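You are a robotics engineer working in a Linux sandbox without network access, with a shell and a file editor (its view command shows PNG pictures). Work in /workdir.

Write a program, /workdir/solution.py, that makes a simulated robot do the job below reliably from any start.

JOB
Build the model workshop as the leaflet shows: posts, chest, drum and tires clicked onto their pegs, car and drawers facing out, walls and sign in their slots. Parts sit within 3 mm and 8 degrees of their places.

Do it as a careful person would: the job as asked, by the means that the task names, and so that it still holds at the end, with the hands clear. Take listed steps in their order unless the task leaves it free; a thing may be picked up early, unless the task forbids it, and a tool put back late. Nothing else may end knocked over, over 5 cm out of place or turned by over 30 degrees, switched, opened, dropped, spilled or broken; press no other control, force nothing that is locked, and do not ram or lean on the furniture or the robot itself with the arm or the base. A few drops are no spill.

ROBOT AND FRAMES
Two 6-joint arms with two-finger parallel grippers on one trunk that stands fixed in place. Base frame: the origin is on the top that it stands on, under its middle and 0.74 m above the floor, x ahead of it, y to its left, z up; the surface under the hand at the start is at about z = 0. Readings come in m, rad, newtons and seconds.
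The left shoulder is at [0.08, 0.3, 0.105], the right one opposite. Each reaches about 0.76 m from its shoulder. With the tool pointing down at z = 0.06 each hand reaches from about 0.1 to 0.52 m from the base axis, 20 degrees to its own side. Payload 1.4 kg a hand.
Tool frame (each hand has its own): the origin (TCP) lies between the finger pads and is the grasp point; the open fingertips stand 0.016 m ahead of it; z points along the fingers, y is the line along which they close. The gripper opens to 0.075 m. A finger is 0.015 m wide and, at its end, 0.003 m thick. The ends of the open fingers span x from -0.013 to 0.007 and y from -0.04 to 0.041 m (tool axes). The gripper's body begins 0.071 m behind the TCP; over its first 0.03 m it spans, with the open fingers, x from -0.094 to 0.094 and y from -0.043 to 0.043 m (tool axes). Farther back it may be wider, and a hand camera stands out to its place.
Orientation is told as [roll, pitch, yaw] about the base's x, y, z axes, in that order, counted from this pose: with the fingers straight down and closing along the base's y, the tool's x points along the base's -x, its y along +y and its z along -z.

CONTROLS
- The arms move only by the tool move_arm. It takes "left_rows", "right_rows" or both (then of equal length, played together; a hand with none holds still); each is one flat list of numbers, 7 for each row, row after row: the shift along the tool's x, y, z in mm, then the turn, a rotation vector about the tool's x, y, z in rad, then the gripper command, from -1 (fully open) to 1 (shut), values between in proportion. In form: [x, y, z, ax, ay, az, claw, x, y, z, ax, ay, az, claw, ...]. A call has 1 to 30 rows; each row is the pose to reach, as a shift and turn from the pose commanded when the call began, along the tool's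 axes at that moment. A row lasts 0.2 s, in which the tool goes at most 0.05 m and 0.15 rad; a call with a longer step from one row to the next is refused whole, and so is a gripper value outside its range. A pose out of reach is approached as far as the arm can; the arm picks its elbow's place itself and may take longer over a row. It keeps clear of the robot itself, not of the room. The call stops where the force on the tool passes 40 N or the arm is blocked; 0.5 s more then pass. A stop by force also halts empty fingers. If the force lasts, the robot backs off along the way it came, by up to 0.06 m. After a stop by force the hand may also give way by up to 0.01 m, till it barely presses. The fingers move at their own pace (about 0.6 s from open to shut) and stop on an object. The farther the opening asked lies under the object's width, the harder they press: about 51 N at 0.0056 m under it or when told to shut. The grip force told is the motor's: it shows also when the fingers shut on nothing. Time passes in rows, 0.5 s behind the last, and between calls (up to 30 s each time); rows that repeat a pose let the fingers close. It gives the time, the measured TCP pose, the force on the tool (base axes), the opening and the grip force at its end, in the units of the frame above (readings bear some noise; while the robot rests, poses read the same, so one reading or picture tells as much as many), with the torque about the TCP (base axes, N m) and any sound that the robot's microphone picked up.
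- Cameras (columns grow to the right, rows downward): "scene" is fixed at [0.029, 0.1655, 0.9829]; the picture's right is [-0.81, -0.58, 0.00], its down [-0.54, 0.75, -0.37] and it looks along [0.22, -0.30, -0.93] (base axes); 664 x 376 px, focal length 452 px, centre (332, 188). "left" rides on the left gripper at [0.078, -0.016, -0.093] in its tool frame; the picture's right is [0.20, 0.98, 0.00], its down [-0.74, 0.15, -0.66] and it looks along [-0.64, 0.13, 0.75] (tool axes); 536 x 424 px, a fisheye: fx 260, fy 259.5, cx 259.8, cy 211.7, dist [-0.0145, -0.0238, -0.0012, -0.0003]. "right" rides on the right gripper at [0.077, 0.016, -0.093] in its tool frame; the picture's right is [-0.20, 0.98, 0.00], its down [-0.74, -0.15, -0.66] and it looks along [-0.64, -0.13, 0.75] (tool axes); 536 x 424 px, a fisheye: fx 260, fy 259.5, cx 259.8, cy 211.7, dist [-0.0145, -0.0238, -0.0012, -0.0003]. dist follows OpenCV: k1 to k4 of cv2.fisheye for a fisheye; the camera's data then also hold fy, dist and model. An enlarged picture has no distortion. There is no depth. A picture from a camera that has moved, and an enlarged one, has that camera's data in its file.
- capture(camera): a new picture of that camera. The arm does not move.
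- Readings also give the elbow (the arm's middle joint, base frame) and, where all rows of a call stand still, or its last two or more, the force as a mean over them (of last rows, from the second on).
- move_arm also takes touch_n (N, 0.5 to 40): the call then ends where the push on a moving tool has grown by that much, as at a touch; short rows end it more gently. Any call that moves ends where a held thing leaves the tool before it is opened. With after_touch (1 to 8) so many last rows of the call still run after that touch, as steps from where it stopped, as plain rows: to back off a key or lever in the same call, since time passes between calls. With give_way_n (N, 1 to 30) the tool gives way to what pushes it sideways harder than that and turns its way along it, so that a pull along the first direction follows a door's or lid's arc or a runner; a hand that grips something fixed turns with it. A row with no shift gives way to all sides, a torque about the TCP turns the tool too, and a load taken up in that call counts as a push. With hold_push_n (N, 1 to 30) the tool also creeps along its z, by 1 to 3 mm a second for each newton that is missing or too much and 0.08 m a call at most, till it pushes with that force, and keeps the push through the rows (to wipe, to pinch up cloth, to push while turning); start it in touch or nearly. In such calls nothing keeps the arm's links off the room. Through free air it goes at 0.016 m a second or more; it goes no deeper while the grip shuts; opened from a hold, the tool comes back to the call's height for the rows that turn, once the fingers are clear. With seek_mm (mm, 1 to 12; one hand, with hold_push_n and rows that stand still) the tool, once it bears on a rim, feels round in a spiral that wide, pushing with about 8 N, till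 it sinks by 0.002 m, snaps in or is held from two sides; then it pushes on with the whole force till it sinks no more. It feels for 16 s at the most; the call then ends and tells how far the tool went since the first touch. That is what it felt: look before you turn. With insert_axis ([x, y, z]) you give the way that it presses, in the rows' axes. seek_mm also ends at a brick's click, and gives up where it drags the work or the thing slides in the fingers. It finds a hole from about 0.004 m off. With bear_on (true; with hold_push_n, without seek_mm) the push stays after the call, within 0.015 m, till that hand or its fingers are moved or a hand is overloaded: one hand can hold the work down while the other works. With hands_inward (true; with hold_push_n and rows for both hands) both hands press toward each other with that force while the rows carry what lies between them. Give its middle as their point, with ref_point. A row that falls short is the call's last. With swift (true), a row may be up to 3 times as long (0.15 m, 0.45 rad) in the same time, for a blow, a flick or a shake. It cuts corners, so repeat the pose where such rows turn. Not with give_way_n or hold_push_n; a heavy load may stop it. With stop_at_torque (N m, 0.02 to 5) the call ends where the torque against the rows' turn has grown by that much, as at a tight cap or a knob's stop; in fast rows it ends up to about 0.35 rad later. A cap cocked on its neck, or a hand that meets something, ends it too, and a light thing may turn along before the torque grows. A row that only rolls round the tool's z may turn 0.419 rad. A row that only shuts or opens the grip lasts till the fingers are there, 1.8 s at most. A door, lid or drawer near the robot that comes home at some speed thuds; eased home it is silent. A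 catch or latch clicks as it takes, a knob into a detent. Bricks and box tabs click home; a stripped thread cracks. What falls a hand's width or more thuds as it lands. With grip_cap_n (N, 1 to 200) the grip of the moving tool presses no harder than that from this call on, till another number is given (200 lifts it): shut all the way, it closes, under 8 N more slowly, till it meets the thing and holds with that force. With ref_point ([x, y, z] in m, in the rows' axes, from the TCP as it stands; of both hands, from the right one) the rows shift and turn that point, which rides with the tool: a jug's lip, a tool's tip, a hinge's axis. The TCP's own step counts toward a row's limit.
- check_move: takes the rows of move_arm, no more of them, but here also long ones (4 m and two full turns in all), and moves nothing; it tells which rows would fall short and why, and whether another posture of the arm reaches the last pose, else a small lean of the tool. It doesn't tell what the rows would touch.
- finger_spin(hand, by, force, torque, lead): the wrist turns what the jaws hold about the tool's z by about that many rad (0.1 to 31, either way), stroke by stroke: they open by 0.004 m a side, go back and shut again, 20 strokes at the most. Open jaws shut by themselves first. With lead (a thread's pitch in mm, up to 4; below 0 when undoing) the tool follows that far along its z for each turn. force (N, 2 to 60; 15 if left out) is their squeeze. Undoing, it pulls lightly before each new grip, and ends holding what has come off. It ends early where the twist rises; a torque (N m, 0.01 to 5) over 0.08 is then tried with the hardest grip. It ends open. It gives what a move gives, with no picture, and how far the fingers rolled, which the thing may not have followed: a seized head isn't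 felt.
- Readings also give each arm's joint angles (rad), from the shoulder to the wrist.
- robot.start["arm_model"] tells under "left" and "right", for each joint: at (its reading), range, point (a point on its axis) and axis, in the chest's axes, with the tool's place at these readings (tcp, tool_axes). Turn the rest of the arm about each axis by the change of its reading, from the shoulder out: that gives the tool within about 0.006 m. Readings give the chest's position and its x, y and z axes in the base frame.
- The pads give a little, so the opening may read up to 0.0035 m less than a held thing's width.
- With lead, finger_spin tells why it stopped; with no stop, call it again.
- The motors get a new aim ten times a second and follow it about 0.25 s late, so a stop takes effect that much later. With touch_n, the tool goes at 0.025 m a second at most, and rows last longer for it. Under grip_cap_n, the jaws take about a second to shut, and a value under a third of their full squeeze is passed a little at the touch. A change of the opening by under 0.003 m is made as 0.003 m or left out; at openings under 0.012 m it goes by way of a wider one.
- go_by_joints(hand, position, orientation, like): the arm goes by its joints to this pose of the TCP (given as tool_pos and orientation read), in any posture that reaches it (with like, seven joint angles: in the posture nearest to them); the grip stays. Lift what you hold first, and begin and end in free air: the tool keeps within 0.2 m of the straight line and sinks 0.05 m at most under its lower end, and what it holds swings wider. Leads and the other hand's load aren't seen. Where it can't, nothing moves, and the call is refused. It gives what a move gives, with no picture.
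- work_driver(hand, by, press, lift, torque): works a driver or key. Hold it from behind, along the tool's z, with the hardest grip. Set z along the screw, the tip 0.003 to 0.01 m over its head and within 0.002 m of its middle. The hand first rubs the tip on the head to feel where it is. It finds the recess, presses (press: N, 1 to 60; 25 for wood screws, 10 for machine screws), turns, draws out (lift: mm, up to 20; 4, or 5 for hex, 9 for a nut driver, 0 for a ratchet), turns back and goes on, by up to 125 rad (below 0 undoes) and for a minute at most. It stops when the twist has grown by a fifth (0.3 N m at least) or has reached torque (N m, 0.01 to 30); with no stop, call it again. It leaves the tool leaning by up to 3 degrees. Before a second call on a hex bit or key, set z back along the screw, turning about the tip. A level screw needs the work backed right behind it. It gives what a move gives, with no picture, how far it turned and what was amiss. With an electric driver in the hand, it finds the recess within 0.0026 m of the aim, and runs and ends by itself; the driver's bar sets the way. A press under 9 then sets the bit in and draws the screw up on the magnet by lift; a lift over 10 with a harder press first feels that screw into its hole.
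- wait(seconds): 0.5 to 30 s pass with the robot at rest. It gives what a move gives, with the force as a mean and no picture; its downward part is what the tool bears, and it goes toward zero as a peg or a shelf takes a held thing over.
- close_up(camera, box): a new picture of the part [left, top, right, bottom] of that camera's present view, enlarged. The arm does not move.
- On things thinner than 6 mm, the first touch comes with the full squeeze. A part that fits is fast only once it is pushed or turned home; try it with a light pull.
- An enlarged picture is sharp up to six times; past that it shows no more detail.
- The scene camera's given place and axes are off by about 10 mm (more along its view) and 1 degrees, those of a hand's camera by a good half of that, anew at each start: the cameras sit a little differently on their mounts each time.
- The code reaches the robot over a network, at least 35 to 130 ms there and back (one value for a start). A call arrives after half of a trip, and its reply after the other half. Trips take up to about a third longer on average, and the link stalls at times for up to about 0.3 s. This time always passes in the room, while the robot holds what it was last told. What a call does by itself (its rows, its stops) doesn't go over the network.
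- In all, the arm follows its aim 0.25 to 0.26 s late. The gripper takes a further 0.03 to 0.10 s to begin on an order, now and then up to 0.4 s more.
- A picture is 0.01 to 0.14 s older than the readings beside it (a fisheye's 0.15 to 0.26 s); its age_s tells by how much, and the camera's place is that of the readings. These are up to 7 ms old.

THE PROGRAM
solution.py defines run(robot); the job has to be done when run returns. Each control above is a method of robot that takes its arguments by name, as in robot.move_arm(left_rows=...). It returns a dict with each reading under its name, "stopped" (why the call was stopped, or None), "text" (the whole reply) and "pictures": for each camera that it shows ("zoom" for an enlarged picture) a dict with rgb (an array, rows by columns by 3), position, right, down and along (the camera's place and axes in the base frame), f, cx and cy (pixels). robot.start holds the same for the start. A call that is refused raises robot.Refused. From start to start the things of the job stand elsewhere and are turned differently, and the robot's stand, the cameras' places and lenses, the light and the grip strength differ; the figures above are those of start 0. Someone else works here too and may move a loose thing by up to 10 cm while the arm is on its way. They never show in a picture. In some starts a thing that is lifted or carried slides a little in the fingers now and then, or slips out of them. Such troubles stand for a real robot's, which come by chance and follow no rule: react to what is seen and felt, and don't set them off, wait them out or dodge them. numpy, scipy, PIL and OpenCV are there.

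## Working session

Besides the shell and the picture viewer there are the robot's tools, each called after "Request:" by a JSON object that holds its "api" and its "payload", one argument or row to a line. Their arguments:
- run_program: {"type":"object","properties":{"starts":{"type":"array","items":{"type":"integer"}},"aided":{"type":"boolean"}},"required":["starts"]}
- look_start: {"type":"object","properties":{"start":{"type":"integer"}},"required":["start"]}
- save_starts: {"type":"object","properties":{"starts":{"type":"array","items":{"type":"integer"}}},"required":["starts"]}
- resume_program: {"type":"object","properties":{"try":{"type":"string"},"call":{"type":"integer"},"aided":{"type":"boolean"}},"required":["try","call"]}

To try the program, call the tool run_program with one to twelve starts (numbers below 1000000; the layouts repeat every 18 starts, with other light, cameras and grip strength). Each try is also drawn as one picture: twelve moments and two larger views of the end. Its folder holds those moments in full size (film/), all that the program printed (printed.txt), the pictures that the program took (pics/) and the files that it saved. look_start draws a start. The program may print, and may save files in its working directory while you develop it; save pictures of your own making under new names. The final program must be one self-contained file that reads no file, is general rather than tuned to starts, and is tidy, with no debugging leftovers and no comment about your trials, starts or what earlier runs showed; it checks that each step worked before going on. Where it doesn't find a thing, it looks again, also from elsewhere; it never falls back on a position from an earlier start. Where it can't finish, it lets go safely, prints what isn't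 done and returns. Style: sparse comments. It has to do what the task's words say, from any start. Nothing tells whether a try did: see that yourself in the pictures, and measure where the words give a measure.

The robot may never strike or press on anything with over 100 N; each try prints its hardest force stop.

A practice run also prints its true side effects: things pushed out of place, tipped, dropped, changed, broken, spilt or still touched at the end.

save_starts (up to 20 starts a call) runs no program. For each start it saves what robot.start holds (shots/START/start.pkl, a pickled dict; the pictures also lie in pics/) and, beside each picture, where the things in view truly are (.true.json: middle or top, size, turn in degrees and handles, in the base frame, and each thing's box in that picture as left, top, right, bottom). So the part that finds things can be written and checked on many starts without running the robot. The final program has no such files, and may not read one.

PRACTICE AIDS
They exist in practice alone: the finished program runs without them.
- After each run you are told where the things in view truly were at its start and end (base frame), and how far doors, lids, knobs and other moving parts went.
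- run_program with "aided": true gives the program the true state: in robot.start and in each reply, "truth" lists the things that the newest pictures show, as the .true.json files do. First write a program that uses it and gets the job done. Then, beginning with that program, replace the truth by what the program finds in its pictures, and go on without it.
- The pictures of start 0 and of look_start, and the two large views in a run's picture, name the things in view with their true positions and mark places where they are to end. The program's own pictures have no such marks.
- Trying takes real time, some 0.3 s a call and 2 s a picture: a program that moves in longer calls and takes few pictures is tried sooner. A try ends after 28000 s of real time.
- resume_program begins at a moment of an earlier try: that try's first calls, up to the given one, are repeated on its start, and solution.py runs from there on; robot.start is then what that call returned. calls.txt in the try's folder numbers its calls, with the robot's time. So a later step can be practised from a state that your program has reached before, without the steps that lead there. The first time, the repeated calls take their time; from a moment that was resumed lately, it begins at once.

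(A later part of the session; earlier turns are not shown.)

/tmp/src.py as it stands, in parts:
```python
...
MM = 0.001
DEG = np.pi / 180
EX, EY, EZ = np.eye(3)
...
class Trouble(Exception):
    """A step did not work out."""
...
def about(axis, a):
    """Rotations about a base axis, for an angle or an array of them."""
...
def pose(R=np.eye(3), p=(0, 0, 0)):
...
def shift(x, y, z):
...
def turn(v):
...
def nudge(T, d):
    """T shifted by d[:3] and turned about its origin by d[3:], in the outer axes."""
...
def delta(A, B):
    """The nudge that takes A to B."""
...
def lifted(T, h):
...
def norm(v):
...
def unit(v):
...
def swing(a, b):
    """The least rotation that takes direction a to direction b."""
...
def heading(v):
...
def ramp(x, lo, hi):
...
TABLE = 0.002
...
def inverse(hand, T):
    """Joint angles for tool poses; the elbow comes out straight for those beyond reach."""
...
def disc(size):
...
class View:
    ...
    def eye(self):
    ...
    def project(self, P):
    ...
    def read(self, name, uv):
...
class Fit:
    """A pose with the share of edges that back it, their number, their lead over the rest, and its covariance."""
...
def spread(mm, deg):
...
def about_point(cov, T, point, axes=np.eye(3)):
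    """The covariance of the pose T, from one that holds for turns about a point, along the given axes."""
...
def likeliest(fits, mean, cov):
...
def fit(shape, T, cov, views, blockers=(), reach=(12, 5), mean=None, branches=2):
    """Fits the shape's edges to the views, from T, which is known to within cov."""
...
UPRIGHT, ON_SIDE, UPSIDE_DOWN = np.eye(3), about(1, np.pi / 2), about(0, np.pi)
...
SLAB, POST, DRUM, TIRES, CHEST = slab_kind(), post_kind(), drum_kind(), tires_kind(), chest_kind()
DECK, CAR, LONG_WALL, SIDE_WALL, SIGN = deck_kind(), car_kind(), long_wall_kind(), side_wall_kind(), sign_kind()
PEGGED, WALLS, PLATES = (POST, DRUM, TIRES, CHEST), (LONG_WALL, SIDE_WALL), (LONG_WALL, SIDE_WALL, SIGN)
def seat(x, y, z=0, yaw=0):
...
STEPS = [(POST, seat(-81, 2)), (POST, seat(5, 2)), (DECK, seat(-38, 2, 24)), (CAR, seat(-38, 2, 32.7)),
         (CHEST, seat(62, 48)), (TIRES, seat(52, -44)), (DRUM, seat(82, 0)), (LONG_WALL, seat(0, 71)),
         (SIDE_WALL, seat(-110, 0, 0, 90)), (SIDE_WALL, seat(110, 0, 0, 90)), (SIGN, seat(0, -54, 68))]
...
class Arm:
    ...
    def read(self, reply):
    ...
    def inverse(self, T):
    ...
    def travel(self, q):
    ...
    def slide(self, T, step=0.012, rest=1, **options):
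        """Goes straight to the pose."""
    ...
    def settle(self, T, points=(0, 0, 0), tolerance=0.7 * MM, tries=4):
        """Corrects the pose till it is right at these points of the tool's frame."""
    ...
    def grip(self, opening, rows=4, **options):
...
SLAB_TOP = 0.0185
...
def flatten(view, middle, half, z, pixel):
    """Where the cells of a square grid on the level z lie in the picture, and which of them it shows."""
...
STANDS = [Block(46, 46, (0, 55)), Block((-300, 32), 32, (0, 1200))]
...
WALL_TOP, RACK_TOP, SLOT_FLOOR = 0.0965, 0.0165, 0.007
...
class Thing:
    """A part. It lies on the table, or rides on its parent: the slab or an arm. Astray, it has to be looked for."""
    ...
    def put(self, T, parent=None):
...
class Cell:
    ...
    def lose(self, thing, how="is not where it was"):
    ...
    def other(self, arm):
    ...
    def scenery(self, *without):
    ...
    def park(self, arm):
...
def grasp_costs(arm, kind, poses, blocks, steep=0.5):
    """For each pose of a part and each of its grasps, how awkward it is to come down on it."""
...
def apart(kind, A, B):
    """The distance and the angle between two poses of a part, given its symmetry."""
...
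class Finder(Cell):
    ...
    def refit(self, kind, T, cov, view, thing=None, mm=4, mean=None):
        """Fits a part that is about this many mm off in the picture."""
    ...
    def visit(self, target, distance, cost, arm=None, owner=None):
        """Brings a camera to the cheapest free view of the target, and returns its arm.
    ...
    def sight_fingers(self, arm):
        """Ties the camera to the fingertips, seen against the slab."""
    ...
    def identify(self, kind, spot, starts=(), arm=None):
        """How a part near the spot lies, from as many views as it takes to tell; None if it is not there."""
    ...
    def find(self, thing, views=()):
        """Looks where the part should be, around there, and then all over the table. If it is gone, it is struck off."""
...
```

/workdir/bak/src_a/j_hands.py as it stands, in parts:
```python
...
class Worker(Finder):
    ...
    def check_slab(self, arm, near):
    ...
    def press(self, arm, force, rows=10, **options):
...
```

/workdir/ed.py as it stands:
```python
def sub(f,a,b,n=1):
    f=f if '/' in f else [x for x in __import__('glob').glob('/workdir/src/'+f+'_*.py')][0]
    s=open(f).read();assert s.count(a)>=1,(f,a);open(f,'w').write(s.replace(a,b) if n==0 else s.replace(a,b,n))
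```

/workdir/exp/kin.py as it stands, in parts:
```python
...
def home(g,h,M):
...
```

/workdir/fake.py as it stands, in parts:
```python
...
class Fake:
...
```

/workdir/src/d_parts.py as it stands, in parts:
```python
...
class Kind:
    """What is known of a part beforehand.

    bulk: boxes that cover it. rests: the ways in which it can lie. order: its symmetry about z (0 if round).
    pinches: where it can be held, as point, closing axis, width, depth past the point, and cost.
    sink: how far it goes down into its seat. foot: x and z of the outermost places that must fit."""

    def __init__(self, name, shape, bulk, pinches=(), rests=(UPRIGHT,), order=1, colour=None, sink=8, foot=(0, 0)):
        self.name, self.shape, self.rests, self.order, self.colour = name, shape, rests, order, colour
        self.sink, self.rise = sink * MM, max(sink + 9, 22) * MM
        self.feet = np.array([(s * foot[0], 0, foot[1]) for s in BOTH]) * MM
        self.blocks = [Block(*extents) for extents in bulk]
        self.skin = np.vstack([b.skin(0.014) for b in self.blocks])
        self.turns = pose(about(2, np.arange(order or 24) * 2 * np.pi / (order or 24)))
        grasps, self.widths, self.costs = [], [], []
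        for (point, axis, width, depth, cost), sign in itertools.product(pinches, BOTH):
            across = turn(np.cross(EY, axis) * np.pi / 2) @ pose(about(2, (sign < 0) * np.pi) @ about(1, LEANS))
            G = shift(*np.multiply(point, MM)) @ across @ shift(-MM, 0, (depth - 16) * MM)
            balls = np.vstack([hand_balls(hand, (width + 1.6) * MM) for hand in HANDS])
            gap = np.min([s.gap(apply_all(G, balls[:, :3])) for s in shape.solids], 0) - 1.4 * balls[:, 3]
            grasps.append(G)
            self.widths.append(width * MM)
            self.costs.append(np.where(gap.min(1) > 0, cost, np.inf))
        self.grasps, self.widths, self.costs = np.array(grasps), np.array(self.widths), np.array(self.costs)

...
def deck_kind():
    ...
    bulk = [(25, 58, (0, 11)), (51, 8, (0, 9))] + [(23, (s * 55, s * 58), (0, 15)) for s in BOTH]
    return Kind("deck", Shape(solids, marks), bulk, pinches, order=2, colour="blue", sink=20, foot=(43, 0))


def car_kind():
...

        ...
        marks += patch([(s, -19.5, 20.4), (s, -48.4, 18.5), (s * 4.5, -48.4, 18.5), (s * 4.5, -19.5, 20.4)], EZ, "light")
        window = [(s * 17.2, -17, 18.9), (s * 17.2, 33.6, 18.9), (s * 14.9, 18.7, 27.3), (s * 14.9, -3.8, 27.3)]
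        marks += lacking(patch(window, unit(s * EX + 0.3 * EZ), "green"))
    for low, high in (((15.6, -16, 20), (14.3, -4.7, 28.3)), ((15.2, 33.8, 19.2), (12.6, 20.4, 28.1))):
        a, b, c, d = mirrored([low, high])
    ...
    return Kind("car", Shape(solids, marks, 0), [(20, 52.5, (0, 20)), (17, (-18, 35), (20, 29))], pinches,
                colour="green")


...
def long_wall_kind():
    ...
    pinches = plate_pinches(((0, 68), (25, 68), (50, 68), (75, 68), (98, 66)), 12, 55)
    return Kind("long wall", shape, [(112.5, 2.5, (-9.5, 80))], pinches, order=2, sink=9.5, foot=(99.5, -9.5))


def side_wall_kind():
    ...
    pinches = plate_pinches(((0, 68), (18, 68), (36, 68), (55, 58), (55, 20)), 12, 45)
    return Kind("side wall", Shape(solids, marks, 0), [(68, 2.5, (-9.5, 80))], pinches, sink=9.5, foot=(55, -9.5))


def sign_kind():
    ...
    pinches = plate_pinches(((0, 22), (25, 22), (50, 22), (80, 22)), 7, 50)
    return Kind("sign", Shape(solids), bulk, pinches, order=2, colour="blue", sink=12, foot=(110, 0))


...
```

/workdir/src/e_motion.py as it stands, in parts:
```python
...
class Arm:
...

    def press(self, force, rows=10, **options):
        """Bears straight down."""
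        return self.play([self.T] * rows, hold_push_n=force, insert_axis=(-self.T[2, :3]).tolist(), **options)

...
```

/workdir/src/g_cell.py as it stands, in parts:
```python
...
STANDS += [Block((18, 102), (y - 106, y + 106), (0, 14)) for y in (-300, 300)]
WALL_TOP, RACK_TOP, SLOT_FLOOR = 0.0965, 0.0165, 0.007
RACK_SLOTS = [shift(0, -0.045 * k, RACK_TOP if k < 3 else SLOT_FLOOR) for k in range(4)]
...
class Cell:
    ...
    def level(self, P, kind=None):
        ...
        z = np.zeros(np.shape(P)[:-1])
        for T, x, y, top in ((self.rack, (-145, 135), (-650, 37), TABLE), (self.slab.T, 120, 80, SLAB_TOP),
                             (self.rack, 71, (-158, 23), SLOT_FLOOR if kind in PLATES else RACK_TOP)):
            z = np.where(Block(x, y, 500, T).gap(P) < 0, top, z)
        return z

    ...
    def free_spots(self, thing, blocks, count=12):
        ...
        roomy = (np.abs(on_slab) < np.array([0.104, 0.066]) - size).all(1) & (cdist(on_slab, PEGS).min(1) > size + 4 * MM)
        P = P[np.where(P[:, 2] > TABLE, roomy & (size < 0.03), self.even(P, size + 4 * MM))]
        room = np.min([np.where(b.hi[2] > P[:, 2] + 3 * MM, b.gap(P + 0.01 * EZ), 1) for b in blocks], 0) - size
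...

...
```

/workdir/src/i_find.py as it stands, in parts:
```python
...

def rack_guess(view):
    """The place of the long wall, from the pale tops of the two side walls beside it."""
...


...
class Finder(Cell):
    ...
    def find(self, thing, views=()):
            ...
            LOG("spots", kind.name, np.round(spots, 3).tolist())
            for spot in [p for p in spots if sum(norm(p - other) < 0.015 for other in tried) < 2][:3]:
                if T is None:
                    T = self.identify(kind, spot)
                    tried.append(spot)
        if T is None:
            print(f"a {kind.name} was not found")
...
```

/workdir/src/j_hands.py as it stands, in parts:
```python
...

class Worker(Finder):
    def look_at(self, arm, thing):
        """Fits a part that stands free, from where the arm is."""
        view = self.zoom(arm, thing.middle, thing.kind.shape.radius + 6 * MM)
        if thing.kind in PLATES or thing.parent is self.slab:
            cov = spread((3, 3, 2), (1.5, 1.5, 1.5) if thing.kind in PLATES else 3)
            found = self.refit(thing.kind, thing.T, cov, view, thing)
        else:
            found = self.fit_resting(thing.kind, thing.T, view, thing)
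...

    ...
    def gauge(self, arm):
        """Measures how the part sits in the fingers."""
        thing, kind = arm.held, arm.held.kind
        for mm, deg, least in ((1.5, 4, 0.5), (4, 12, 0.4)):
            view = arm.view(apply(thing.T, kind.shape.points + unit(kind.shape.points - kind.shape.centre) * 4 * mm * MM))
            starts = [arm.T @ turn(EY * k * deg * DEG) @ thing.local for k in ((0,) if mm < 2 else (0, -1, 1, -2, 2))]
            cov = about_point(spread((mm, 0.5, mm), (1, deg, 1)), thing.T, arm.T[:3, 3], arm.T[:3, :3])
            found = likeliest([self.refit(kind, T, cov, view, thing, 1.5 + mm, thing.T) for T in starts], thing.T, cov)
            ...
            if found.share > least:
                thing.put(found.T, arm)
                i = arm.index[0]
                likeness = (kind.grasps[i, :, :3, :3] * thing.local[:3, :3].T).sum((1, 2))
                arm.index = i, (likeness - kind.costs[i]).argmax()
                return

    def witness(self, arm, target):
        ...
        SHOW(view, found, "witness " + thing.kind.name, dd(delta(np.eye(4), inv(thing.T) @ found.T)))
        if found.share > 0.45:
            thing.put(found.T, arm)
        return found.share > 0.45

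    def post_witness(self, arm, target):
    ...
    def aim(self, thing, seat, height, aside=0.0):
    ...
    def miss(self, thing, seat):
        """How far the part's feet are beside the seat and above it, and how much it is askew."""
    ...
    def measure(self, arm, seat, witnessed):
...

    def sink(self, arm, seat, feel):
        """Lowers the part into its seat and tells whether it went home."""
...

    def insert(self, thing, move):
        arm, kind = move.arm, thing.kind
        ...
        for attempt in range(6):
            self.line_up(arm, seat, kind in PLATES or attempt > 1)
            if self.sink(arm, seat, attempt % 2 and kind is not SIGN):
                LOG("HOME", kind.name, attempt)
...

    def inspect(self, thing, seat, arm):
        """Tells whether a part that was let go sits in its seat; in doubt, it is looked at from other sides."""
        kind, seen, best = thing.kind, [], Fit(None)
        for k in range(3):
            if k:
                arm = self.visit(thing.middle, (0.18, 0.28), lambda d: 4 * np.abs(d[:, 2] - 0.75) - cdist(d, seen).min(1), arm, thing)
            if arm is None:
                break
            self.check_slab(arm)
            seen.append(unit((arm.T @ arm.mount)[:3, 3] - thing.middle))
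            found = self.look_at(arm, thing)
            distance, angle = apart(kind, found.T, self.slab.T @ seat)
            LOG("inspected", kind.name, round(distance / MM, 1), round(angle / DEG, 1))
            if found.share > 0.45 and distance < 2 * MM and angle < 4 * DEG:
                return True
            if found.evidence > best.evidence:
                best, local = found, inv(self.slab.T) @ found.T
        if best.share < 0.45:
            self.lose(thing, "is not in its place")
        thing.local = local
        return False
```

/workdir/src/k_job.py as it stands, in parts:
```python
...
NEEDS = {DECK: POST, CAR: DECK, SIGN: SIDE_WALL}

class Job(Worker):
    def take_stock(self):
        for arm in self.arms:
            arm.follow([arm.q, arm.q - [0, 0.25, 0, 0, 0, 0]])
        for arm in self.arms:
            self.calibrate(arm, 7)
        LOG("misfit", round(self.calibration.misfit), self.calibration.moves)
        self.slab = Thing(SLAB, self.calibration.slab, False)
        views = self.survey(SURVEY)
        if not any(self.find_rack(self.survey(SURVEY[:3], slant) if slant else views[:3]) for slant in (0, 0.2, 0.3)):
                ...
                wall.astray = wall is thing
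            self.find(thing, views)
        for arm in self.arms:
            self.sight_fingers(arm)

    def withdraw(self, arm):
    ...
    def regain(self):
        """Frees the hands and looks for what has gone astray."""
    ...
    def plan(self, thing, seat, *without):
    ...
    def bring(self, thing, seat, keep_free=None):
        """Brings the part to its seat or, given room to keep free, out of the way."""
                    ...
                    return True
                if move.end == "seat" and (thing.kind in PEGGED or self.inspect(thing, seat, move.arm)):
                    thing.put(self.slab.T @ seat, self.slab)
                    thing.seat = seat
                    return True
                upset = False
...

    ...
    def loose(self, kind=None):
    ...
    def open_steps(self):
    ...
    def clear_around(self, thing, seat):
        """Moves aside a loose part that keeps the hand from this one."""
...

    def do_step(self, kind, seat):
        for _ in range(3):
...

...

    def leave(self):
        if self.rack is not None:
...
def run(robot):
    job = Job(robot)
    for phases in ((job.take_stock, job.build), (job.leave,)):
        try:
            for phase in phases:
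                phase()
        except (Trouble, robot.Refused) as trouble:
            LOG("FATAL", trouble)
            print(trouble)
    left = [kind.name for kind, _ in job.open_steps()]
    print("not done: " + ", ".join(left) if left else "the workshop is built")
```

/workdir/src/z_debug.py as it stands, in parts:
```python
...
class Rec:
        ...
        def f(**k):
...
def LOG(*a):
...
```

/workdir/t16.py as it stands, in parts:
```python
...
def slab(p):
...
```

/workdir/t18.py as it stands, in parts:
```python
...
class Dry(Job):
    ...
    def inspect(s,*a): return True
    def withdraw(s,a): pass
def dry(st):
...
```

```bash
cd /workdir && python3 - <<'E'
from ed import sub
# car model
sub('d','(s * 17.2, -17, 18.9), (s * 17.2, 33.6, 18.9), (s * 14.9, 18.7, 27.3), (s * 14.9, -3.8, 27.3)','(s * 17.2, -16.6, 18.9), (s * 17, 33.3, 18.9), (s * 14.9, 18.2, 27.4), (s * 14.9, -3.3, 27.7)')
sub('d','(14.3, -4.7, 28.3)','(14, -4.7, 28.1)')
# sign finder
sub('i','''def rack_guess(view):''','''def sign_guesses(views):
    """Places and headings of the sign, from pairs of pale end caps with a navy line between them; the best first."""
    pixel, found = 1.5 * MM, []
    for view in views:
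        P, uv, shown = flatten(view, view.eye, 0.3, 0.03, pixel)
        pale = np.sqrt(view.read("smooth", uv).min(-1))
        spots = cv2.GaussianBlur(cv2.morphologyEx(pale, cv2.MORPH_TOPHAT, disc(11)), (0, 0), 1.3)
        spots *= cv2.erode(np.uint8(shown), disc(11))
        tops = (spots == cv2.dilate(spots, disc(9))) & (spots > 0.06)
        caps, strength = P[tops], ramp(spots[tops], 0, 0.15)
        for i, j in np.argwhere(np.triu(np.abs(cdist(caps, caps) - 0.238) < 7 * MM)):
            line, across = np.linspace(caps[i], caps[j], 50)[3:-3], unit(np.cross(caps[j] - caps[i], EZ))
            rgb = view.read("smooth", view.project(line + np.array([-20, -2.5, 0, 2.5, 20])[:, None, None] * MM * across))
            navy = (rgb[..., 2] - rgb[..., 0]) / (rgb[..., 2] + rgb[..., 0] + 0.1)
            on, beside = navy[1:4].max(0), navy[::4].max(0)
            merit = (ramp(on - beside, 0, 0.08) * ramp(on, -0.1, 0)).mean() * min(strength[i], strength[j])
            found.append((merit, pose(about(2, heading(caps[j] - caps[i])), line.mean(0))))
    kept = []
    for merit, T in sorted(found, key=lambda f: -f[0]):
        if merit > 0.3 and all(norm(T[:3, 3] - other[:3, 3]) > 0.015 for other in kept):
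            kept.append(T)
    return kept[:2]


def rack_guess(view):''')
sub('i','''            for spot in [p for p in spots if sum(norm(p - other) < 0.015 for other in tried) < 2][:3]:
                if T is None:
                    T = self.identify(kind, spot)
                    tried.append(spot)
''','''            leads = [(F[:3, 3] - 0.012 * EZ, [F]) for F in sign_guesses(views if kind is SIGN else [])]
            leads += [(p, []) for p in spots if sum(norm(p - other) < 0.015 for other in tried) < 2][:3]
            for spot, starts in leads:
                if T is None:
                    T = self.identify(kind, spot, starts)
                    tried.append(spot)
''')
# deck as a level
sub('g','''        for T, x, y, top in ((self.rack, (-145, 135), (-650, 37), TABLE), (self.slab.T, 120, 80, SLAB_TOP),
                             (self.rack, 71, (-158, 23), SLOT_FLOOR if kind in PLATES else RACK_TOP)):
''','''        floors = [(self.rack, (-145, 135), (-650, 37), TABLE), (self.slab.T, 120, 80, SLAB_TOP),
                  (self.rack, 71, (-158, 23), SLOT_FLOOR if kind in PLATES else RACK_TOP)]
        floors += [(t.T, 25, 58, DECK_TOP) for t in self.things if t.kind is DECK and t.seat is not None]
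        for T, x, y, top in floors:
''')
sub('g','WALL_TOP, RACK_TOP, SLOT_FLOOR = 0.0965, 0.0165, 0.007','WALL_TOP, DECK_TOP, RACK_TOP, SLOT_FLOOR = 0.0965, 0.0512, 0.0165, 0.007')
sub('g','roomy & (size < 0.03),','roomy & (size < 0.03) & (P[:, 2] == SLAB_TOP),')
# pressing with a sway
sub('e','''    def press(self, force, rows=10, **options):
        """Bears straight down."""
        return self.play([self.T] * rows, hold_push_n=force,''','''    def press(self, force, rows=10, sway=np.zeros(3), **options):
        """Bears straight down; with a sway, it rubs to and fro meanwhile."""
        poses = [shift(*(sway * np.sin(k * np.pi / 7))) @ self.T for k in range(rows)]
        return self.play(poses, hold_push_n=force,''')
# looking at walls
sub('j','''        if thing.kind in PLATES or thing.parent is self.slab:
            cov = spread((3, 3, 2), (1.5, 1.5, 1.5) if thing.kind in PLATES else 3)
            found = self.refit(thing.kind, thing.T, cov, view, thing)
''','''        if thing.kind in WALLS:
            cov = about_point(spread((2.5, 1.5, 2), (3, 1.5, 1)), thing.T, thing.T[:3, 3], thing.T[:3, :3])
            starts = [thing.T @ turn(EX * lean * DEG) for lean in (0, -5, 5)]
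            found = likeliest([self.refit(thing.kind, T, cov, view, thing, 2, thing.T) for T in starts], thing.T, cov)
        elif thing.kind is SIGN or thing.parent is self.slab:
            found = self.refit(thing.kind, thing.T, spread((3, 3, 2), 1.5 if thing.kind is SIGN else 3), view, thing)
''')
sub('j','''        thing, kind = arm.held, arm.held.kind
        for mm, deg, least in''','''        thing, kind = arm.held, arm.held.kind
        play = 0.3 if kind in PLATES else 1
        if kind in PLATES:
            thing.local = flush(thing.local)
        for mm, deg, least in''')
sub('j','spread((mm, 0.5, mm), (1, deg, 1))','spread((mm, 0.5 * play, mm), (play, deg, play))')
sub('j','''                thing.put(found.T, arm)
                i = arm.index[0]''','''                thing.put(found.T, arm)
                if kind in PLATES:
                    # Its face is seen edge-on, so its lean is known better from the pads.
                    top = shift(0, 0, kind.shape.hi[2])
                    thing.local = thing.local @ top @ turn(EX * thing.local[1, 2] / thing.local[1, 1]) @ inv(top)
                i = arm.index[0]''')
sub('j','''class Worker(Finder):''','''def flush(local):
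    """A plate's pose in the tool's frame, laid flat between the pads."""
    local = pose(swing(local[:3, 1], EY * local[1, 1])) @ local
    return shift(0, -local[1, 3], 0) @ local


class Worker(Finder):''')
sub('j','''        if found.share > 0.45:
            thing.put(found.T, arm)
        return found.share > 0.45''','''        if found.share > 0.45:
            off = delta(np.eye(4), inv(thing.T) @ found.T) * ([1, 0, 1, 0, 1, 0] if thing.kind in PLATES else 1)
            thing.local = thing.local @ nudge(np.eye(4), off)
        return found.share > 0.45''')
s=open('src/j_hands.py').read()
a=s.index('    def sink(');
s=s[:a]+'''    def lower(self, arm, seat, feel):
        """Bears down lightly, feeling for the opening if need be, and tells whether the part has entered it."""
        thing, kind = arm.held, arm.held.kind

        def entered(depth):
            return self.clicked or self.miss(thing, seat)[1] < kind.sink - depth * MM
        arm.press(3 if kind is CAR else 5, 12)
        LOG("light")
        if kind in WALLS and not entered(6):
            arm.press(3, 29, 4.5 * MM * thing.T[:3, 1])
            LOG("rubbed")
        if feel and kind not in (CAR, SIGN) and not entered(5):
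            arm.press(8, seek_mm=6)
            LOG("sought")
        return entered(4)

    def ease(self, arm, seat):
        """Takes the strain out of a part that has entered its seat, and tells whether it is all the way down."""
        thing, kind = arm.held, arm.held.kind
        for k in range(3):
            if k or kind is not CAR:
                T = self.aim(thing, seat, (1.5 if kind is CAR else 0.3) * MM)
                arm.slide(T, 0.003)
                arm.settle(T, tries=2)
            self.measure(arm, seat, self.watching)
            LOG("eased")
            beside, height, askew = self.miss(thing, seat)
            if self.clicked or (np.array([beside, height, askew]) < kind.slack).all():
                return True
            if height > kind.sink - 3 * MM or beside > 4 * MM:
                break
        return False

    def sink(self, arm, seat, feel):
        """Lowers the part into its seat and tells whether it went home."""
        self.clicked = False
        if not (self.lower(arm, seat, feel) and (self.clicked or self.ease(arm, seat))):
            return False
        if arm.held.kind not in PEGGED:
            return True
        for force in (14, 22, 30, 30):
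            arm.press(force)
            LOG("pushed", force, self.clicked, arm.force)
            if self.clicked:
                break
        arm.press(2)
        return self.clicked

'''+s[s.index('    def insert('):s.index('    def inspect(')].replace('kind in PLATES or attempt > 1','attempt in (2, 3, 4)').replace('attempt % 2 and kind is not SIGN','attempt % 2 and (attempt > 1 or kind not in WALLS)')+'''    def inspect(self, thing, seat, arm):
        """Tells whether a part that was let go sits in its seat; in doubt, it is looked at from other sides."""
        kind, seen, best = thing.kind, [], Fit(None)
        for k in range(3):
            if k:
                arm = self.visit(thing.middle, (0.18, 0.28), lambda d: 4 * np.abs(d[:, 2] - 0.8) - cdist(d, seen).min(1), arm, thing)
            if arm is None:
                break
            self.check_slab(arm)
            seen.append(unit((arm.T @ arm.mount)[:3, 3] - thing.middle))
            found = self.look_at(arm, thing)
            distance, angle = apart(kind, found.T, self.slab.T @ seat)
            LOG("inspected", kind.name, round(distance / MM, 1), round(angle / DEG, 1))
            if found.share > 0.45 - 0.05 * k and distance < (2.1 + 0.2 * k) * MM and angle < (2.5 if kind in WALLS else 4) * DEG:
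                return True
            if found.evidence > best.evidence:
                best, local = found, inv(self.slab.T) @ found.T
        if best.share < 0.45:
            self.lose(thing, "is not in its place")
        thing.local = local
        return False

    def straighten(self, thing, seat):
        """Sets a wall that leans in its slot upright, with a light pinch; returns the arm that did it."""
        kind, blocks = thing.kind, self.scenery(thing)
        costs = np.array([grasp_costs(arm, kind, (self.slab.T @ seat)[None], blocks)[0] for arm in self.arms])
        a, i, j = np.unravel_index(costs.argmin(), costs.shape)
        if costs[a, i, j] == np.inf:
            raise Trouble(f"the {kind.name} leans and is out of reach")
        arm, pinch = self.arms[a], seat @ kind.grasps[i, j]
        self.park(self.other(arm))
        arm.opening = 0.028
        arm.travel(arm.inverse(lifted(self.slab.T @ pinch, kind.rise)))
        self.check_slab(arm)
        arm.slide(self.slab.T @ pinch, 0.008)
        arm.settle(self.slab.T @ pinch)
        arm.grip(0, 7, grip_cap_n=10)
        LOG("straightened", kind.name, arm.width, arm.force)
        arm.grip(0.02)
        arm.slide(lifted(arm.T, kind.rise), 0.008)
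        thing.put(self.slab.T @ seat, self.slab)
        return arm

    def confirm(self, thing, seat, arm):
        """Counts a part as built in if it clicked or is seen in its seat."""
        for _ in range(3):
            if thing.kind in PEGGED or self.inspect(thing, seat, arm):
                thing.put(self.slab.T @ seat, self.slab)
                thing.seat = seat
                return True
            if thing.kind not in WALLS or norm(thing.local[:3, 3] - seat[:3, 3]) > 3.5 * MM:
                break
            arm = self.straighten(thing, seat)
        thing.seat = None
        return False
'''
open('src/j_hands.py','w').write(s)
sub('k','''                if move.end == "seat" and (thing.kind in PEGGED or self.inspect(thing, seat, move.arm)):
                    thing.put(self.slab.T @ seat, self.slab)
                    thing.seat = seat
                    return True''','''                if move.end == "seat" and self.confirm(thing, seat, move.arm):
                    return True''')
sub('d','''foot: x and z of the outermost places that must fit."""

    def __init__(self, name, shape, bulk, pinches=(), rests=(UPRIGHT,), order=1, colour=None, sink=8, foot=(0, 0)):''','''foot: x and z of the outermost places that must fit.
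    slack: how far beside, above and askew of its seat it may seem when it is let go."""

    def __init__(self, name, shape, bulk, pinches=(), rests=(UPRIGHT,), order=1, colour=None, sink=8, foot=(0, 0),
                 slack=(1.5, 1.5, 4)):''')
sub('d','''        self.sink, self.rise = sink * MM, max(sink + 9, 22) * MM
''','''        self.sink, self.rise, self.slack = sink * MM, max(sink + 9, 22) * MM, np.multiply(slack, [MM, MM, DEG])
''')
sub('d','''sink=20, foot=(43, 0))''','''sink=20, foot=(43, 0),
                slack=(1.5, 1.5, 1.5))''')
sub('d','''                colour="green")''','''                colour="green", slack=(1.3, 3.5, 4))''')
sub('d','''foot=(99.5, -9.5))''','''foot=(99.5, -9.5),
                slack=(3, 4.5, 1.5))''')
sub('d','''foot=(55, -9.5))''','''foot=(55, -9.5),
                slack=(3, 4.5, 2))''')
sub('d','''foot=(110, 0))''','''foot=(110, 0), slack=(2, 3, 2))''')
E
grep -h inspected runs/016*/log.txt | cut -d']' -f2 | sort | cut -c12- | tr '\n' ';'; python3 ins.py 016 'deck|chest|tires|drum|post' | cut -c1-170
```

```text
car 1.2 0.6;car 1.2 0.6;car 1.4 0.5;car 1.4 1.2;car 1.9 3.6;car 2.3 1.2;car 2.4 2.6;deck 0.8 0.5;deck 0.9 0.5;deck 1.0 0.4;deck 1.0 0.5;deck 1.2 0.7;deck 1.4 0.6;long wall 0.8 0.2;long wall 0.8 0.8;long wall 1.2 0.8;long wall 1.3 0.2;long wall 1.5 0.7;long wall 1.6 0.8;long wall 2.2 0.3;long wall 2.2 1.1;side wall 0.5 0.7;side wall 0.6 0.1;side wall 0.8 0.1;side wall 1.0 0.9;side wall 1.0 1.1;side wall 1.1 0.8;side wall 1.1 1.0;side wall 1.2 0.4;side wall 1.2 1.0;side wall 1.7 0.4;side wall 1.8 0.5;side wall 2.0 0.5;side wall 2.0 1.6;side wall 2.1 1.2;sign 1.3 0.5;sign 1.3 1.2;sign 1.5 0.6;sign 1.6 0.8;sign 1.9 0.1;sign 2.2 1.1;sign 2.6 1.1;start0@152 G -0.7,0.2,10.0 r0.1,-0.3 | L 0.2,-0.2,-0.9 r-0.1,-0.8 | E -0.3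,0.1,0.7 r-0.3,0.2 F2 | P14 HOME
start0@196 G 0.3,0.1,9.8 r0.0,0.1 | L -0.0,0.1,-0.2 r-0.1,-0.2 | E 0.1,-0.1,1.0 r-0.1,-0.2 F9 | P14 | P22 HOME
start0@235 G x-0.2 y0.2/0.1 z21.3/21.5 r0.1 | L x-0.7 y-0.3/-0.7 z-0.3/-0.0 r-0.1 | E x-0.4 y-0.6/-0.7 z0.4/0.1 r-0.0 F-1 HOME
start0@405 G x-0.0 y-0.4/-0.4 z9.3/9.3 r0.0 | L x0.2 y0.3/0.3 z0.0/-0.1 r0.3 | E x0.4 y0.2/0.2 z1.2/1.3 r0.0 F2 | P14 HOME
start0@430 G -0.0,-0.0,9.5 r-0.1,-0.1 | L 1.9,-0.6,2.7 r-0.1,-0.7 | E 0.4,-0.2,0.9 r-0.8,-0.3 F9 | P14 HOME
start0@501 G -0.1,0.4,10.0 r0.2,-0.3 | L 1.7,0.3,2.0 r0.2,-0.7 | E 1.7,0.2,2.7 r0.5,-5.5 F12 | E -0.5,0.3,-1.5 r0.2,-3.7 F17 | P14 HOME
start1@132 G 0.4,0.4,8.6 r0.1,0.0 | L -0.1,-0.2,-0.7 r-0.3,0.1 | E -0.0,-0.1,0.6 r-0.3,0.2 F5 | P14 HOME
start1@195 G -0.0,-0.0,9.1 r0.2,-0.1 | L 0.4,0.1,-0.5 r0.1,-0.0 | E 0.3,0.1,0.1 r-0.1,-0.2 F5 | P14 | P22 HOME
start1@222 G x0.5 y-0.1/-0.0 z20.9/20.7 r-0.2 | L x0.3 y-0.1/-0.1 z-0.8/-0.8 r-0.3 | E x0.5 y0.4/0.3 z0.1/0.7 r1.2 F4 HOME
start1@360 G x0.4 y0.4/0.5 z9.3/9.4 r0.2 | L x1.0 y0.1/0.2 z0.4/0.4 r0.3 | E x-1.1 y0.3/0.2 z2.4/2.6 r-0.4 F10 | E x0.0 y0.1/0.1 z0.1/0.3 r0.0 F17 | P14 HOME
start1@411 G 0.7,0.1,10.3 r0.1,-0.2 | L -0.3,0.1,2.2 r0.3,-0.1 | E -0.7,0.3,2.5 r1.0,0.3 F11 | E -0.7,0.4,2.1 r-0.0,0.3 F18 | E -0.8,0.3,2.3 r0.0,-1.3 F20 MISSED
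start1@441 G -0.1,0.1,9.8 r0.1,0.0 | L -0.8,0.3,2.0 r0.3,0.1 | E -0.7,0.3,3.2 r0.8,0.4 F8 | E -0.8,0.2,2.4 r0.3,-0.1 F15 | E -0.2,0.4,0.8 r0.0,-1.7 F20 | P14 HOME
start1@499 G -0.2,0.1,8.6 r-0.3,0.0 | L -0.3,0.0,-3.1 r-0.4,0.2 | E -1.0,0.0,-0.2 r0.1,0.1 F-1 | P14 HOME
start2@138 G -0.3,-0.6,10.1 r0.1,0.0 | L -0.3,-0.2,0.4 r-0.1,-0.2 | E -0.0,-0.1,0.8 r-0.1,-0.1 F3 | P14 | P22 HOME
start2@209 G -0.7,-0.2,9.4 r-0.2,-0.1 | L -0.1,-0.4,-0.8 r0.2,-0.3 | E -0.4,-0.0,-0.0 r-0.3,0.5 F3 | P14 HOME
start2@255 G x-0.1 y0.2/0.3 z21.3/21.0 r0.1 | L x0.5 y0.5/0.7 z-0.9/-1.1 r0.0 | E x-0.1 y-0.9/-0.8 z1.1/0.7 r0.2 F-1 HOME
start2@480 G x-0.5 y0.3/0.1 z9.5/9.4 r0.2 | L x0.1 y-0.3/-0.4 z1.1/1.1 r0.3 | E x0.7 y0.4/0.4 z1.9/2.0 r-0.0 F8 | E x0.6 y0.4/0.5 z1.1/1.5 r0.3 F14 | P14 | P22 HOME
start2@535 G -0.5,-0.2,10.0 r-0.1,-0.1 | L 0.7,-0.4,0.2 r-0.1,-0.6 | E 0.2,0.1,1.3 r-0.2,-0.1 F7 | P14 HOME
start2@585 G -0.3,0.3,9.6 r0.3,0.0 | L 0.3,0.7,4.0 r0.3,0.0 MISSED
start2@597 G -0.2,-0.1,9.6 r-0.1,0.1 | L 0.1,-0.3,-1.6 r-0.3,-0.1 | E 0.9,-0.0,-0.3 r-0.0,0.1 F2 | P14 HOME
start6@156 G 0.1,0.6,9.0 r0.1,-0.2 | L 0.3,0.2,-0.7 r-0.3,-0.1 | E 0.2,-0.3,0.3 r-0.1,0.2 F3 | P14 HOME
start6@199 G -0.5,-0.1,10.1 r0.0,0.3 | L 0.3,0.7,5.4 r0.2,0.2 MISSED
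start6@212 G 0.3,-0.2,9.1 r-0.1,0.0 | L 0.8,0.6,5.1 r-0.4,0.0 | S -0.5,0.6,-0.1 r-2.7,-2.5 | E -0.4,-0.1,0.2 r-0.5,-0.2 F3 | P14 | P22 HOME
start6@265 G x0.1 y-0.6/-0.7 z21.1/21.5 r-0.6 | L x0.4 y-1.2/-1.3 z-0.4/-0.1 r-0.3 | E x0.2 y-0.5/-0.9 z0.4/-0.2 r-0.6 F-2 HOME
start6@383 G x0.5 y0.4/0.3 z9.6/9.6 r-0.0 | L x0.3 y0.3/0.1 z0.6/0.6 r0.0 | E x-0.5 y-0.1/-0.2 z1.7/1.6 r0.1 F7 | E x-0.5 y-0.1/-0.1 z1.4/1.3 r0.2 F9 | P14 | P22 HOME
start6@438 G -0.5,-0.6,8.8 r-0.4,-0.2 | L -0.3,-0.1,1.2 r0.0,-0.3 | E 0.4,-0.1,2.2 r0.1,-0.3 F7 | E 0.4,0.0,1.6 r0.1,-0.3 F10 | E 0.4,0.0,1.5 r0.1,-0.3 F13 MISSED
start6@473 G 0.2,-0.1,10.0 r0.0,0.0 | L 1.2,0.4,1.5 r0.2,-0.4 | E 0.4,-0.0,2.2 r0.2,-0.6 F7 | E 0.4,0.0,2.1 r0.2,-0.3 F9 | E 0.4,-0.1,1.4 r0.0,-0.3 F15 | P14 | P22 HOME
start6@558 G -0.2,0.1,9.8 r-0.0,0.1 | L -0.2,-0.1,-1.6 r0.2,-0.1 | E -0.5,0.3,0.5 r-0.1,-0.4 F-1 | P14 HOME
start7@134 G 0.3,0.3,9.1 r-0.3,0.0 | L -0.7,0.1,-0.2 r-0.2,0.2 | E -0.1,-0.1,0.5 r-0.4,0.1 F6 | P14 HOME
start7@177 G -0.2,-0.5,9.6 r-0.1,-0.4 | L -0.2,-0.2,0.1 r-0.1,-0.5 | E 0.1,-0.0,0.6 r0.0,0.3 F8 | P14 HOME
start7@220 G x-0.5 y0.0/0.0 z21.7/21.6 r-0.2 | L x-0.8 y0.0/-0.3 z-0.3/-0.4 r-0.0 | E x-0.6 y-0.8/-0.9 z0.6/0.0 r0.1 F2 HOME
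start7@410 G x-0.3 y-0.3/-0.3 z8.9/9.0 r0.0 | L x-0.0 y-0.1/-0.1 z0.5/0.6 r-0.1 | E x-0.3 y-0.0/-0.1 z1.6/1.6 r-0.1 F6 | E x-0.3 y-0.1/-0.1 z1.8/1.7 r-0.1 F6 | E x-0.2 y-
start7@441 G x-0.3 y-0.1/-0.2 z10.6/10.6 r-0.2 | L x0.0 y0.2/0.1 z0.7/0.7 r-0.1 | E x-0.5 y-0.0/-0.0 z1.8/1.7 r0.1 F5 | E x-0.5 y0.0/-0.0 z1.5/1.5 r-0.1 F10 | E x-0.5 y-0
start7@486 G x0.3 y-0.0/0.1 z9.2/9.0 r-0.0 | L x-0.1 y-0.1/0.1 z0.3/0.2 r-0.2 | E x-0.0 y-0.4/-0.2 z1.2/1.2 r-1.2 F8 | P14 | P22 HOME
start7@517 G -0.0,-0.2,9.5 r-0.2,-0.2 | L 2.4,0.0,0.8 r-0.2,-1.1 | E 0.3,-0.2,2.4 r-0.1,-0.4 F4 | E 0.3,-0.3,2.0 r0.2,0.0 F9 | E 0.4,-0.2,1.6 r-0.5,-0.2 F16 MISSED
start7@548 G 0.0,-0.1,10.3 r-0.2,-0.1 | L 0.6,0.1,1.3 r-0.1,-0.7 | E 0.5,-0.2,2.1 r-0.1,-0.5 F9 | E 0.5,-0.2,2.0 r-0.0,-0.1 F8 | E 0.4,-0.2,1.9 r-0.1,-0.1 F12 MISSED
start7@583 G -0.4,0.1,10.3 r-0.0,0.2 | L 0.1,-0.1,0.8 r0.1,-0.2 | E -0.1,-0.2,1.6 r-0.2,-0.3 F6 | E -0.1,-0.2,1.6 r-0.0,-0.2 F5 | E -0.1,-0.1,1.3 r-0.0,-0.1 F9 | P14 | P2
start7@642 G -0.0,-0.1,9.1 r0.1,-0.5 | L -0.8,0.1,-2.1 r0.2,0.0 | E -1.0,-0.3,0.8 r0.1,-0.0 F-2 | P14 | P22 HOME
start9@246 G -0.5,-0.1,8.7 r0.1,-0.2 | L -0.3,0.1,0.2 r0.1,-0.5 | E -0.1,0.2,0.8 r0.2,-0.2 F7 | P14 | P22 HOME
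start9@315 G 0.4,-0.2,8.7 r0.1,0.1 | L 0.2,-0.1,-0.3 r0.1,0.2 | E 0.0,-0.2,0.8 r-0.2,0.1 F7 | P14 | P22 HOME
start9@345 G x-0.5 y0.3/-0.2 z20.7/20.5 r0.2 | L x-0.7 y0.2/-0.3 z-0.4/-0.2 r0.2 | E x0.0 y-0.5/-0.9 z0.1/0.1 r0.2 F-1 HOME
start9@464 G -0.1,-0.2,9.8 r-0.1,-0.1 | L 1.4,-0.0,2.3 r-0.2,-0.4 | E 0.6,-0.1,2.3 r-0.4,-0.5 F10 | E 1.6,0.1,2.8 r0.7,1.3 F11 | P14 HOME
start9@529 G -0.4,-0.0,9.8 r-0.1,0.0 | L -1.5,0.3,2.1 r0.2,0.3 | E -1.2,0.4,2.5 r0.2,0.6 F12 | E -0.8,0.4,1.7 r-0.0,-1.2 F18 | P14 HOME
```

```bash
cd /workdir && python3 - <<'E'
from ed import sub
sub('d','slack=(1.5, 1.5, 4)):','slack=(1.8, 3.3, 4)):')
sub('j','''        kind, seen, best = thing.kind, [], Fit(None)
        for k in range(3):
            if k:
                arm = self.visit(thing.middle, (0.18, 0.28), lambda d: 4 * np.abs(d[:, 2] - 0.8) - cdist(d, seen).min(1), arm, thing)
''','''        kind, seen, best = thing.kind, [], Fit(None)

        def cost(d):
            return 4 * np.abs(d[:, 2] - 0.85) + 0.5 * d @ self.slab.T[:3, 1] - (cdist(d, seen).min(1) if seen else 0)
        for k in range(3):
            if k or arm is None:
                arm = self.visit(thing.middle, (0.18, 0.28), cost, arm, thing)
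''')
sub('j','def confirm(self, thing, seat, arm):','def confirm(self, thing, seat, arm=None):')
s=open('src/k_job.py').read()
a,b=s.index('    def do_step('),s.index('    def leave(')
s=s[:a]+'''    def try_step(self, kind, seat):
        """One go at a step; tells whether there is no use in another."""
        self.regain()
        moves = [(self.plan(thing, seat), thing) for thing in self.loose(kind)]
        if any(move for move, _ in moves):
            return self.bring(min(moves, key=lambda m: m[0].cost if m[0] else np.inf)[1], seat)
        LOG("==== stuck", kind.name)
        return not any(self.clear_around(thing, seat) for thing in self.loose(kind))

    def do_step(self, kind, seat):
        if not self.loose(kind):
            self.things.append(Thing(kind))
        for _ in range(3):
            if self.guarded(self.try_step, kind, seat):
                break

    def review(self, redo):
        """Looks over the parts that are not clicked fast; those of the given kinds are put back if they have moved."""
        for thing in [t for t in self.things if t.seat is not None and t.kind in (CAR, *PLATES)]:
            seat = thing.seat
            self.guarded(self.regain)
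            self.guarded(self.confirm, thing, seat)
            if thing.seat is None and thing.kind in redo:
                self.do_step(thing.kind, seat)

    def build(self):
        for kind, seat in self.open_steps():
            if kind in (LONG_WALL, SIGN):
                self.review((CAR, *WALLS))
            if kind is LONG_WALL:
                self.guarded(self.keep_sign_in_reach)
            if all(other is not NEEDS.get(kind) for other, _ in self.open_steps()):
                self.do_step(kind, seat)
        self.review([SIGN])

'''+s[b:]
s=s.replace('''class Job(Worker):
''','''class Job(Worker):
    def guarded(self, action, *arguments):
        try:
            return action(*arguments)
        except (Trouble, self.robot.Refused) as trouble:
            LOG("TROUBLE", trouble)
            print(trouble)

''')
s=s.replace('''    for phases in ((job.take_stock, job.build), (job.leave,)):
        try:
            for phase in phases:
                phase()
        except (Trouble, robot.Refused) as trouble:
            LOG("FATAL", trouble)
            print(trouble)
''','''    if job.guarded(job.take_stock):
        job.guarded(job.build)
    job.guarded(job.leave)
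''')
s=s.replace('''            self.sight_fingers(arm)
''','''            self.guarded(self.sight_fingers, arm)
        return True
''')
s=s.replace('            self.find(thing, views)','            self.guarded(self.find, thing, views)')
open('src/k_job.py','w').write(s)
sub('/workdir/t18.py',"    def withdraw(","    def review(s,a): pass\n    def withdraw(")
E
cat > /tmp/a.py <<'E'
from t18 import *
Fake.Refused=ZeroDivisionError
for seed in (11,29,47,65):
  c=dry(seed)
  if seed==11:
    for t in c.things: print(t.kind.name,t.middle,t.T[2,2].round(1),end='; ')
  for t in c.loose(POST):
    print(seed,t.middle,t.T[:3,2],[np.min(grasp_costs(a,POST,t.T@POST.turns,c.scenery(t))).round(1) for a in c.arms],[np.min(grasp_costs(a,POST,t.T@POST.turns,c.scenery(*c.loose()))).round(1) for a in c.arms],[np.min(grasp_costs(a,POST,t.T@POST.turns,STANDS)).round(1) for a in c.arms],[m and (m.end,round(m.cost,1)) for m in [c.plan(t,s) for k,s in STEPS[:2]]])
E
./py /tmp/a.py
```

```text
slab [ 0.279 -0.04   0.01 ] 1.0; long wall [0.322 0.258 0.052] 1.0; side wall [0.326 0.213 0.052] 1.0; side wall [0.331 0.169 0.052] 1.0; sign [0.335 0.124 0.021] 1.0; deck [ 0.374 -0.239  0.009] 1.0; car [ 0.339 -0.376  0.016] 1.0; post [ 0.472 -0.271  0.009] -0.2; post [ 0.224 -0.319  0.009] -0.2; chest [0.445 0.002 0.01 ] 0.0; drum [ 0.266 -0.23   0.01 ] 0.0; tires [ 0.289 -0.278  0.013] 1.0; 11 [ 0.472 -0.271  0.009] [ 0.681  0.715 -0.156] [inf, 0.0] [inf, 0.0] [inf, 0.0] [('spot', 5.8), ('spot', 5.8)]
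11 [ 0.224 -0.319  0.009] [-0.988 -0.004 -0.156] [inf, inf] [inf, inf] [inf, inf] [None, None]
29 [ 0.472 -0.271  0.009] [ 0.939  0.306 -0.156] [inf, 0.0] [inf, 0.0] [inf, 0.0] [('spot', 5.8), ('spot', 5.8)]
29 [ 0.224 -0.319  0.009] [-0.987 -0.048 -0.156] [inf, inf] [inf, inf] [inf, inf] [None, None]
47 [ 0.472 -0.271  0.009] [-0.039 -0.987 -0.156] [inf, 0.0] [inf, 0.0] [inf, 0.0] [('spot', 5.8), ('spot', 5.8)]
47 [ 0.224 -0.319  0.009] [ 0.035 -0.987 -0.156] [inf, 0.0] [inf, 0.0] [inf, 0.0] [('spot', 4.1), ('spot', 4.1)]
65 [ 0.472 -0.271  0.009] [ 0.944  0.291 -0.156] [inf, 0.0] [inf, 0.0] [inf, 0.0] [('spot', 5.8), ('spot', 5.8)]
65 [ 0.224 -0.319  0.009] [-0.98  -0.121 -0.156] [inf, inf] [inf, inf] [inf, inf] [None, None]
```

View /workdir/shots/11/pics/000_scene.png

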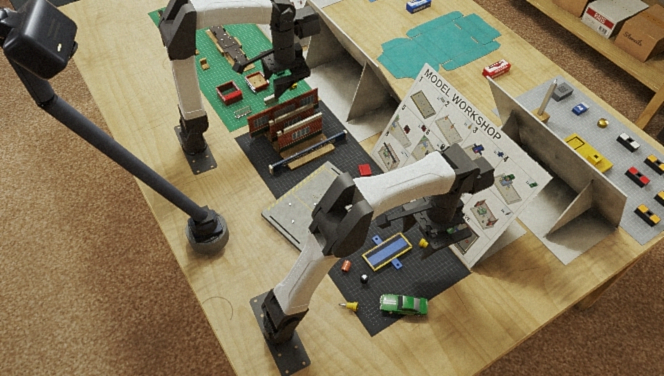

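```bash
cd /workdir && ls && wc -l src/*.py && cat build.sh && ls runs 2>/dev/null | tail -5; ls -d */ | head -50
```

```text
__pycache__
ba.py
bak
bench.py
build.sh
cal1.pkl
cal2.pkl
cal3.pkl
cal4.pkl
chestfront.pkl
dev.py
ed.py
exp
fake.py
ins.py
lg.sh
lib0.py
meas.py
mksnap.py
mont.py
ov.py
pics
py
rc.py
refine.py
rep.py
replay.py
runs
shots
sm.sh
snap.py
solution.py
src
start0
t1.py
t10.py
t11.py
t12.py
t13.py
t14.py
t15.py
t16.py
t17.py
t18.py
t19.py
t2.py
t20.py
t21.py
t22.py
t23.py
t24.py
t25.py
t26.py
t27.py
t28.py
t29.py
t3.py
t30.py
t31.py
t32.py
t33.py
t34.py
t35.py
t36.py
t37.py
t38.py
t39.py
t4.py
t40.py
t41.py
t42.py
t43.py
t5.py
t6.py
t7.py
t8.py
t9.py
tr.py
v
views.pkl
w1.py
w2.py
w3.py
   200 src/a_geom.py
   157 src/b_arm.py
   318 src/c_vision.py
   186 src/d_parts.py
   192 src/e_motion.py
   124 src/f_calib.py
   134 src/g_cell.py
   144 src/h_plan.py
   378 src/i_find.py
   339 src/j_hands.py
   187 src/k_job.py
    77 src/z_debug.py
  2436 total
#!/bin/bash
# build.sh            -> final program;  build.sh dev [extra files] -> with the debugging layer
cd /workdir
if [ "$1" = dev ]; then shift; cat src/[a-y]_*.py src/z_debug.py "$@" > solution.py; else cat src/[a-y]_*.py | grep -v '^ *\(LOG\|SHOW\)(' > solution.py; fi
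python3 -m py_compile solution.py && wc -l solution.py
016_start1
016_start2
016_start6
016_start7
016_start9
__pycache__/
bak/
exp/
pics/
runs/
shots/
src/
start0/
v/
```

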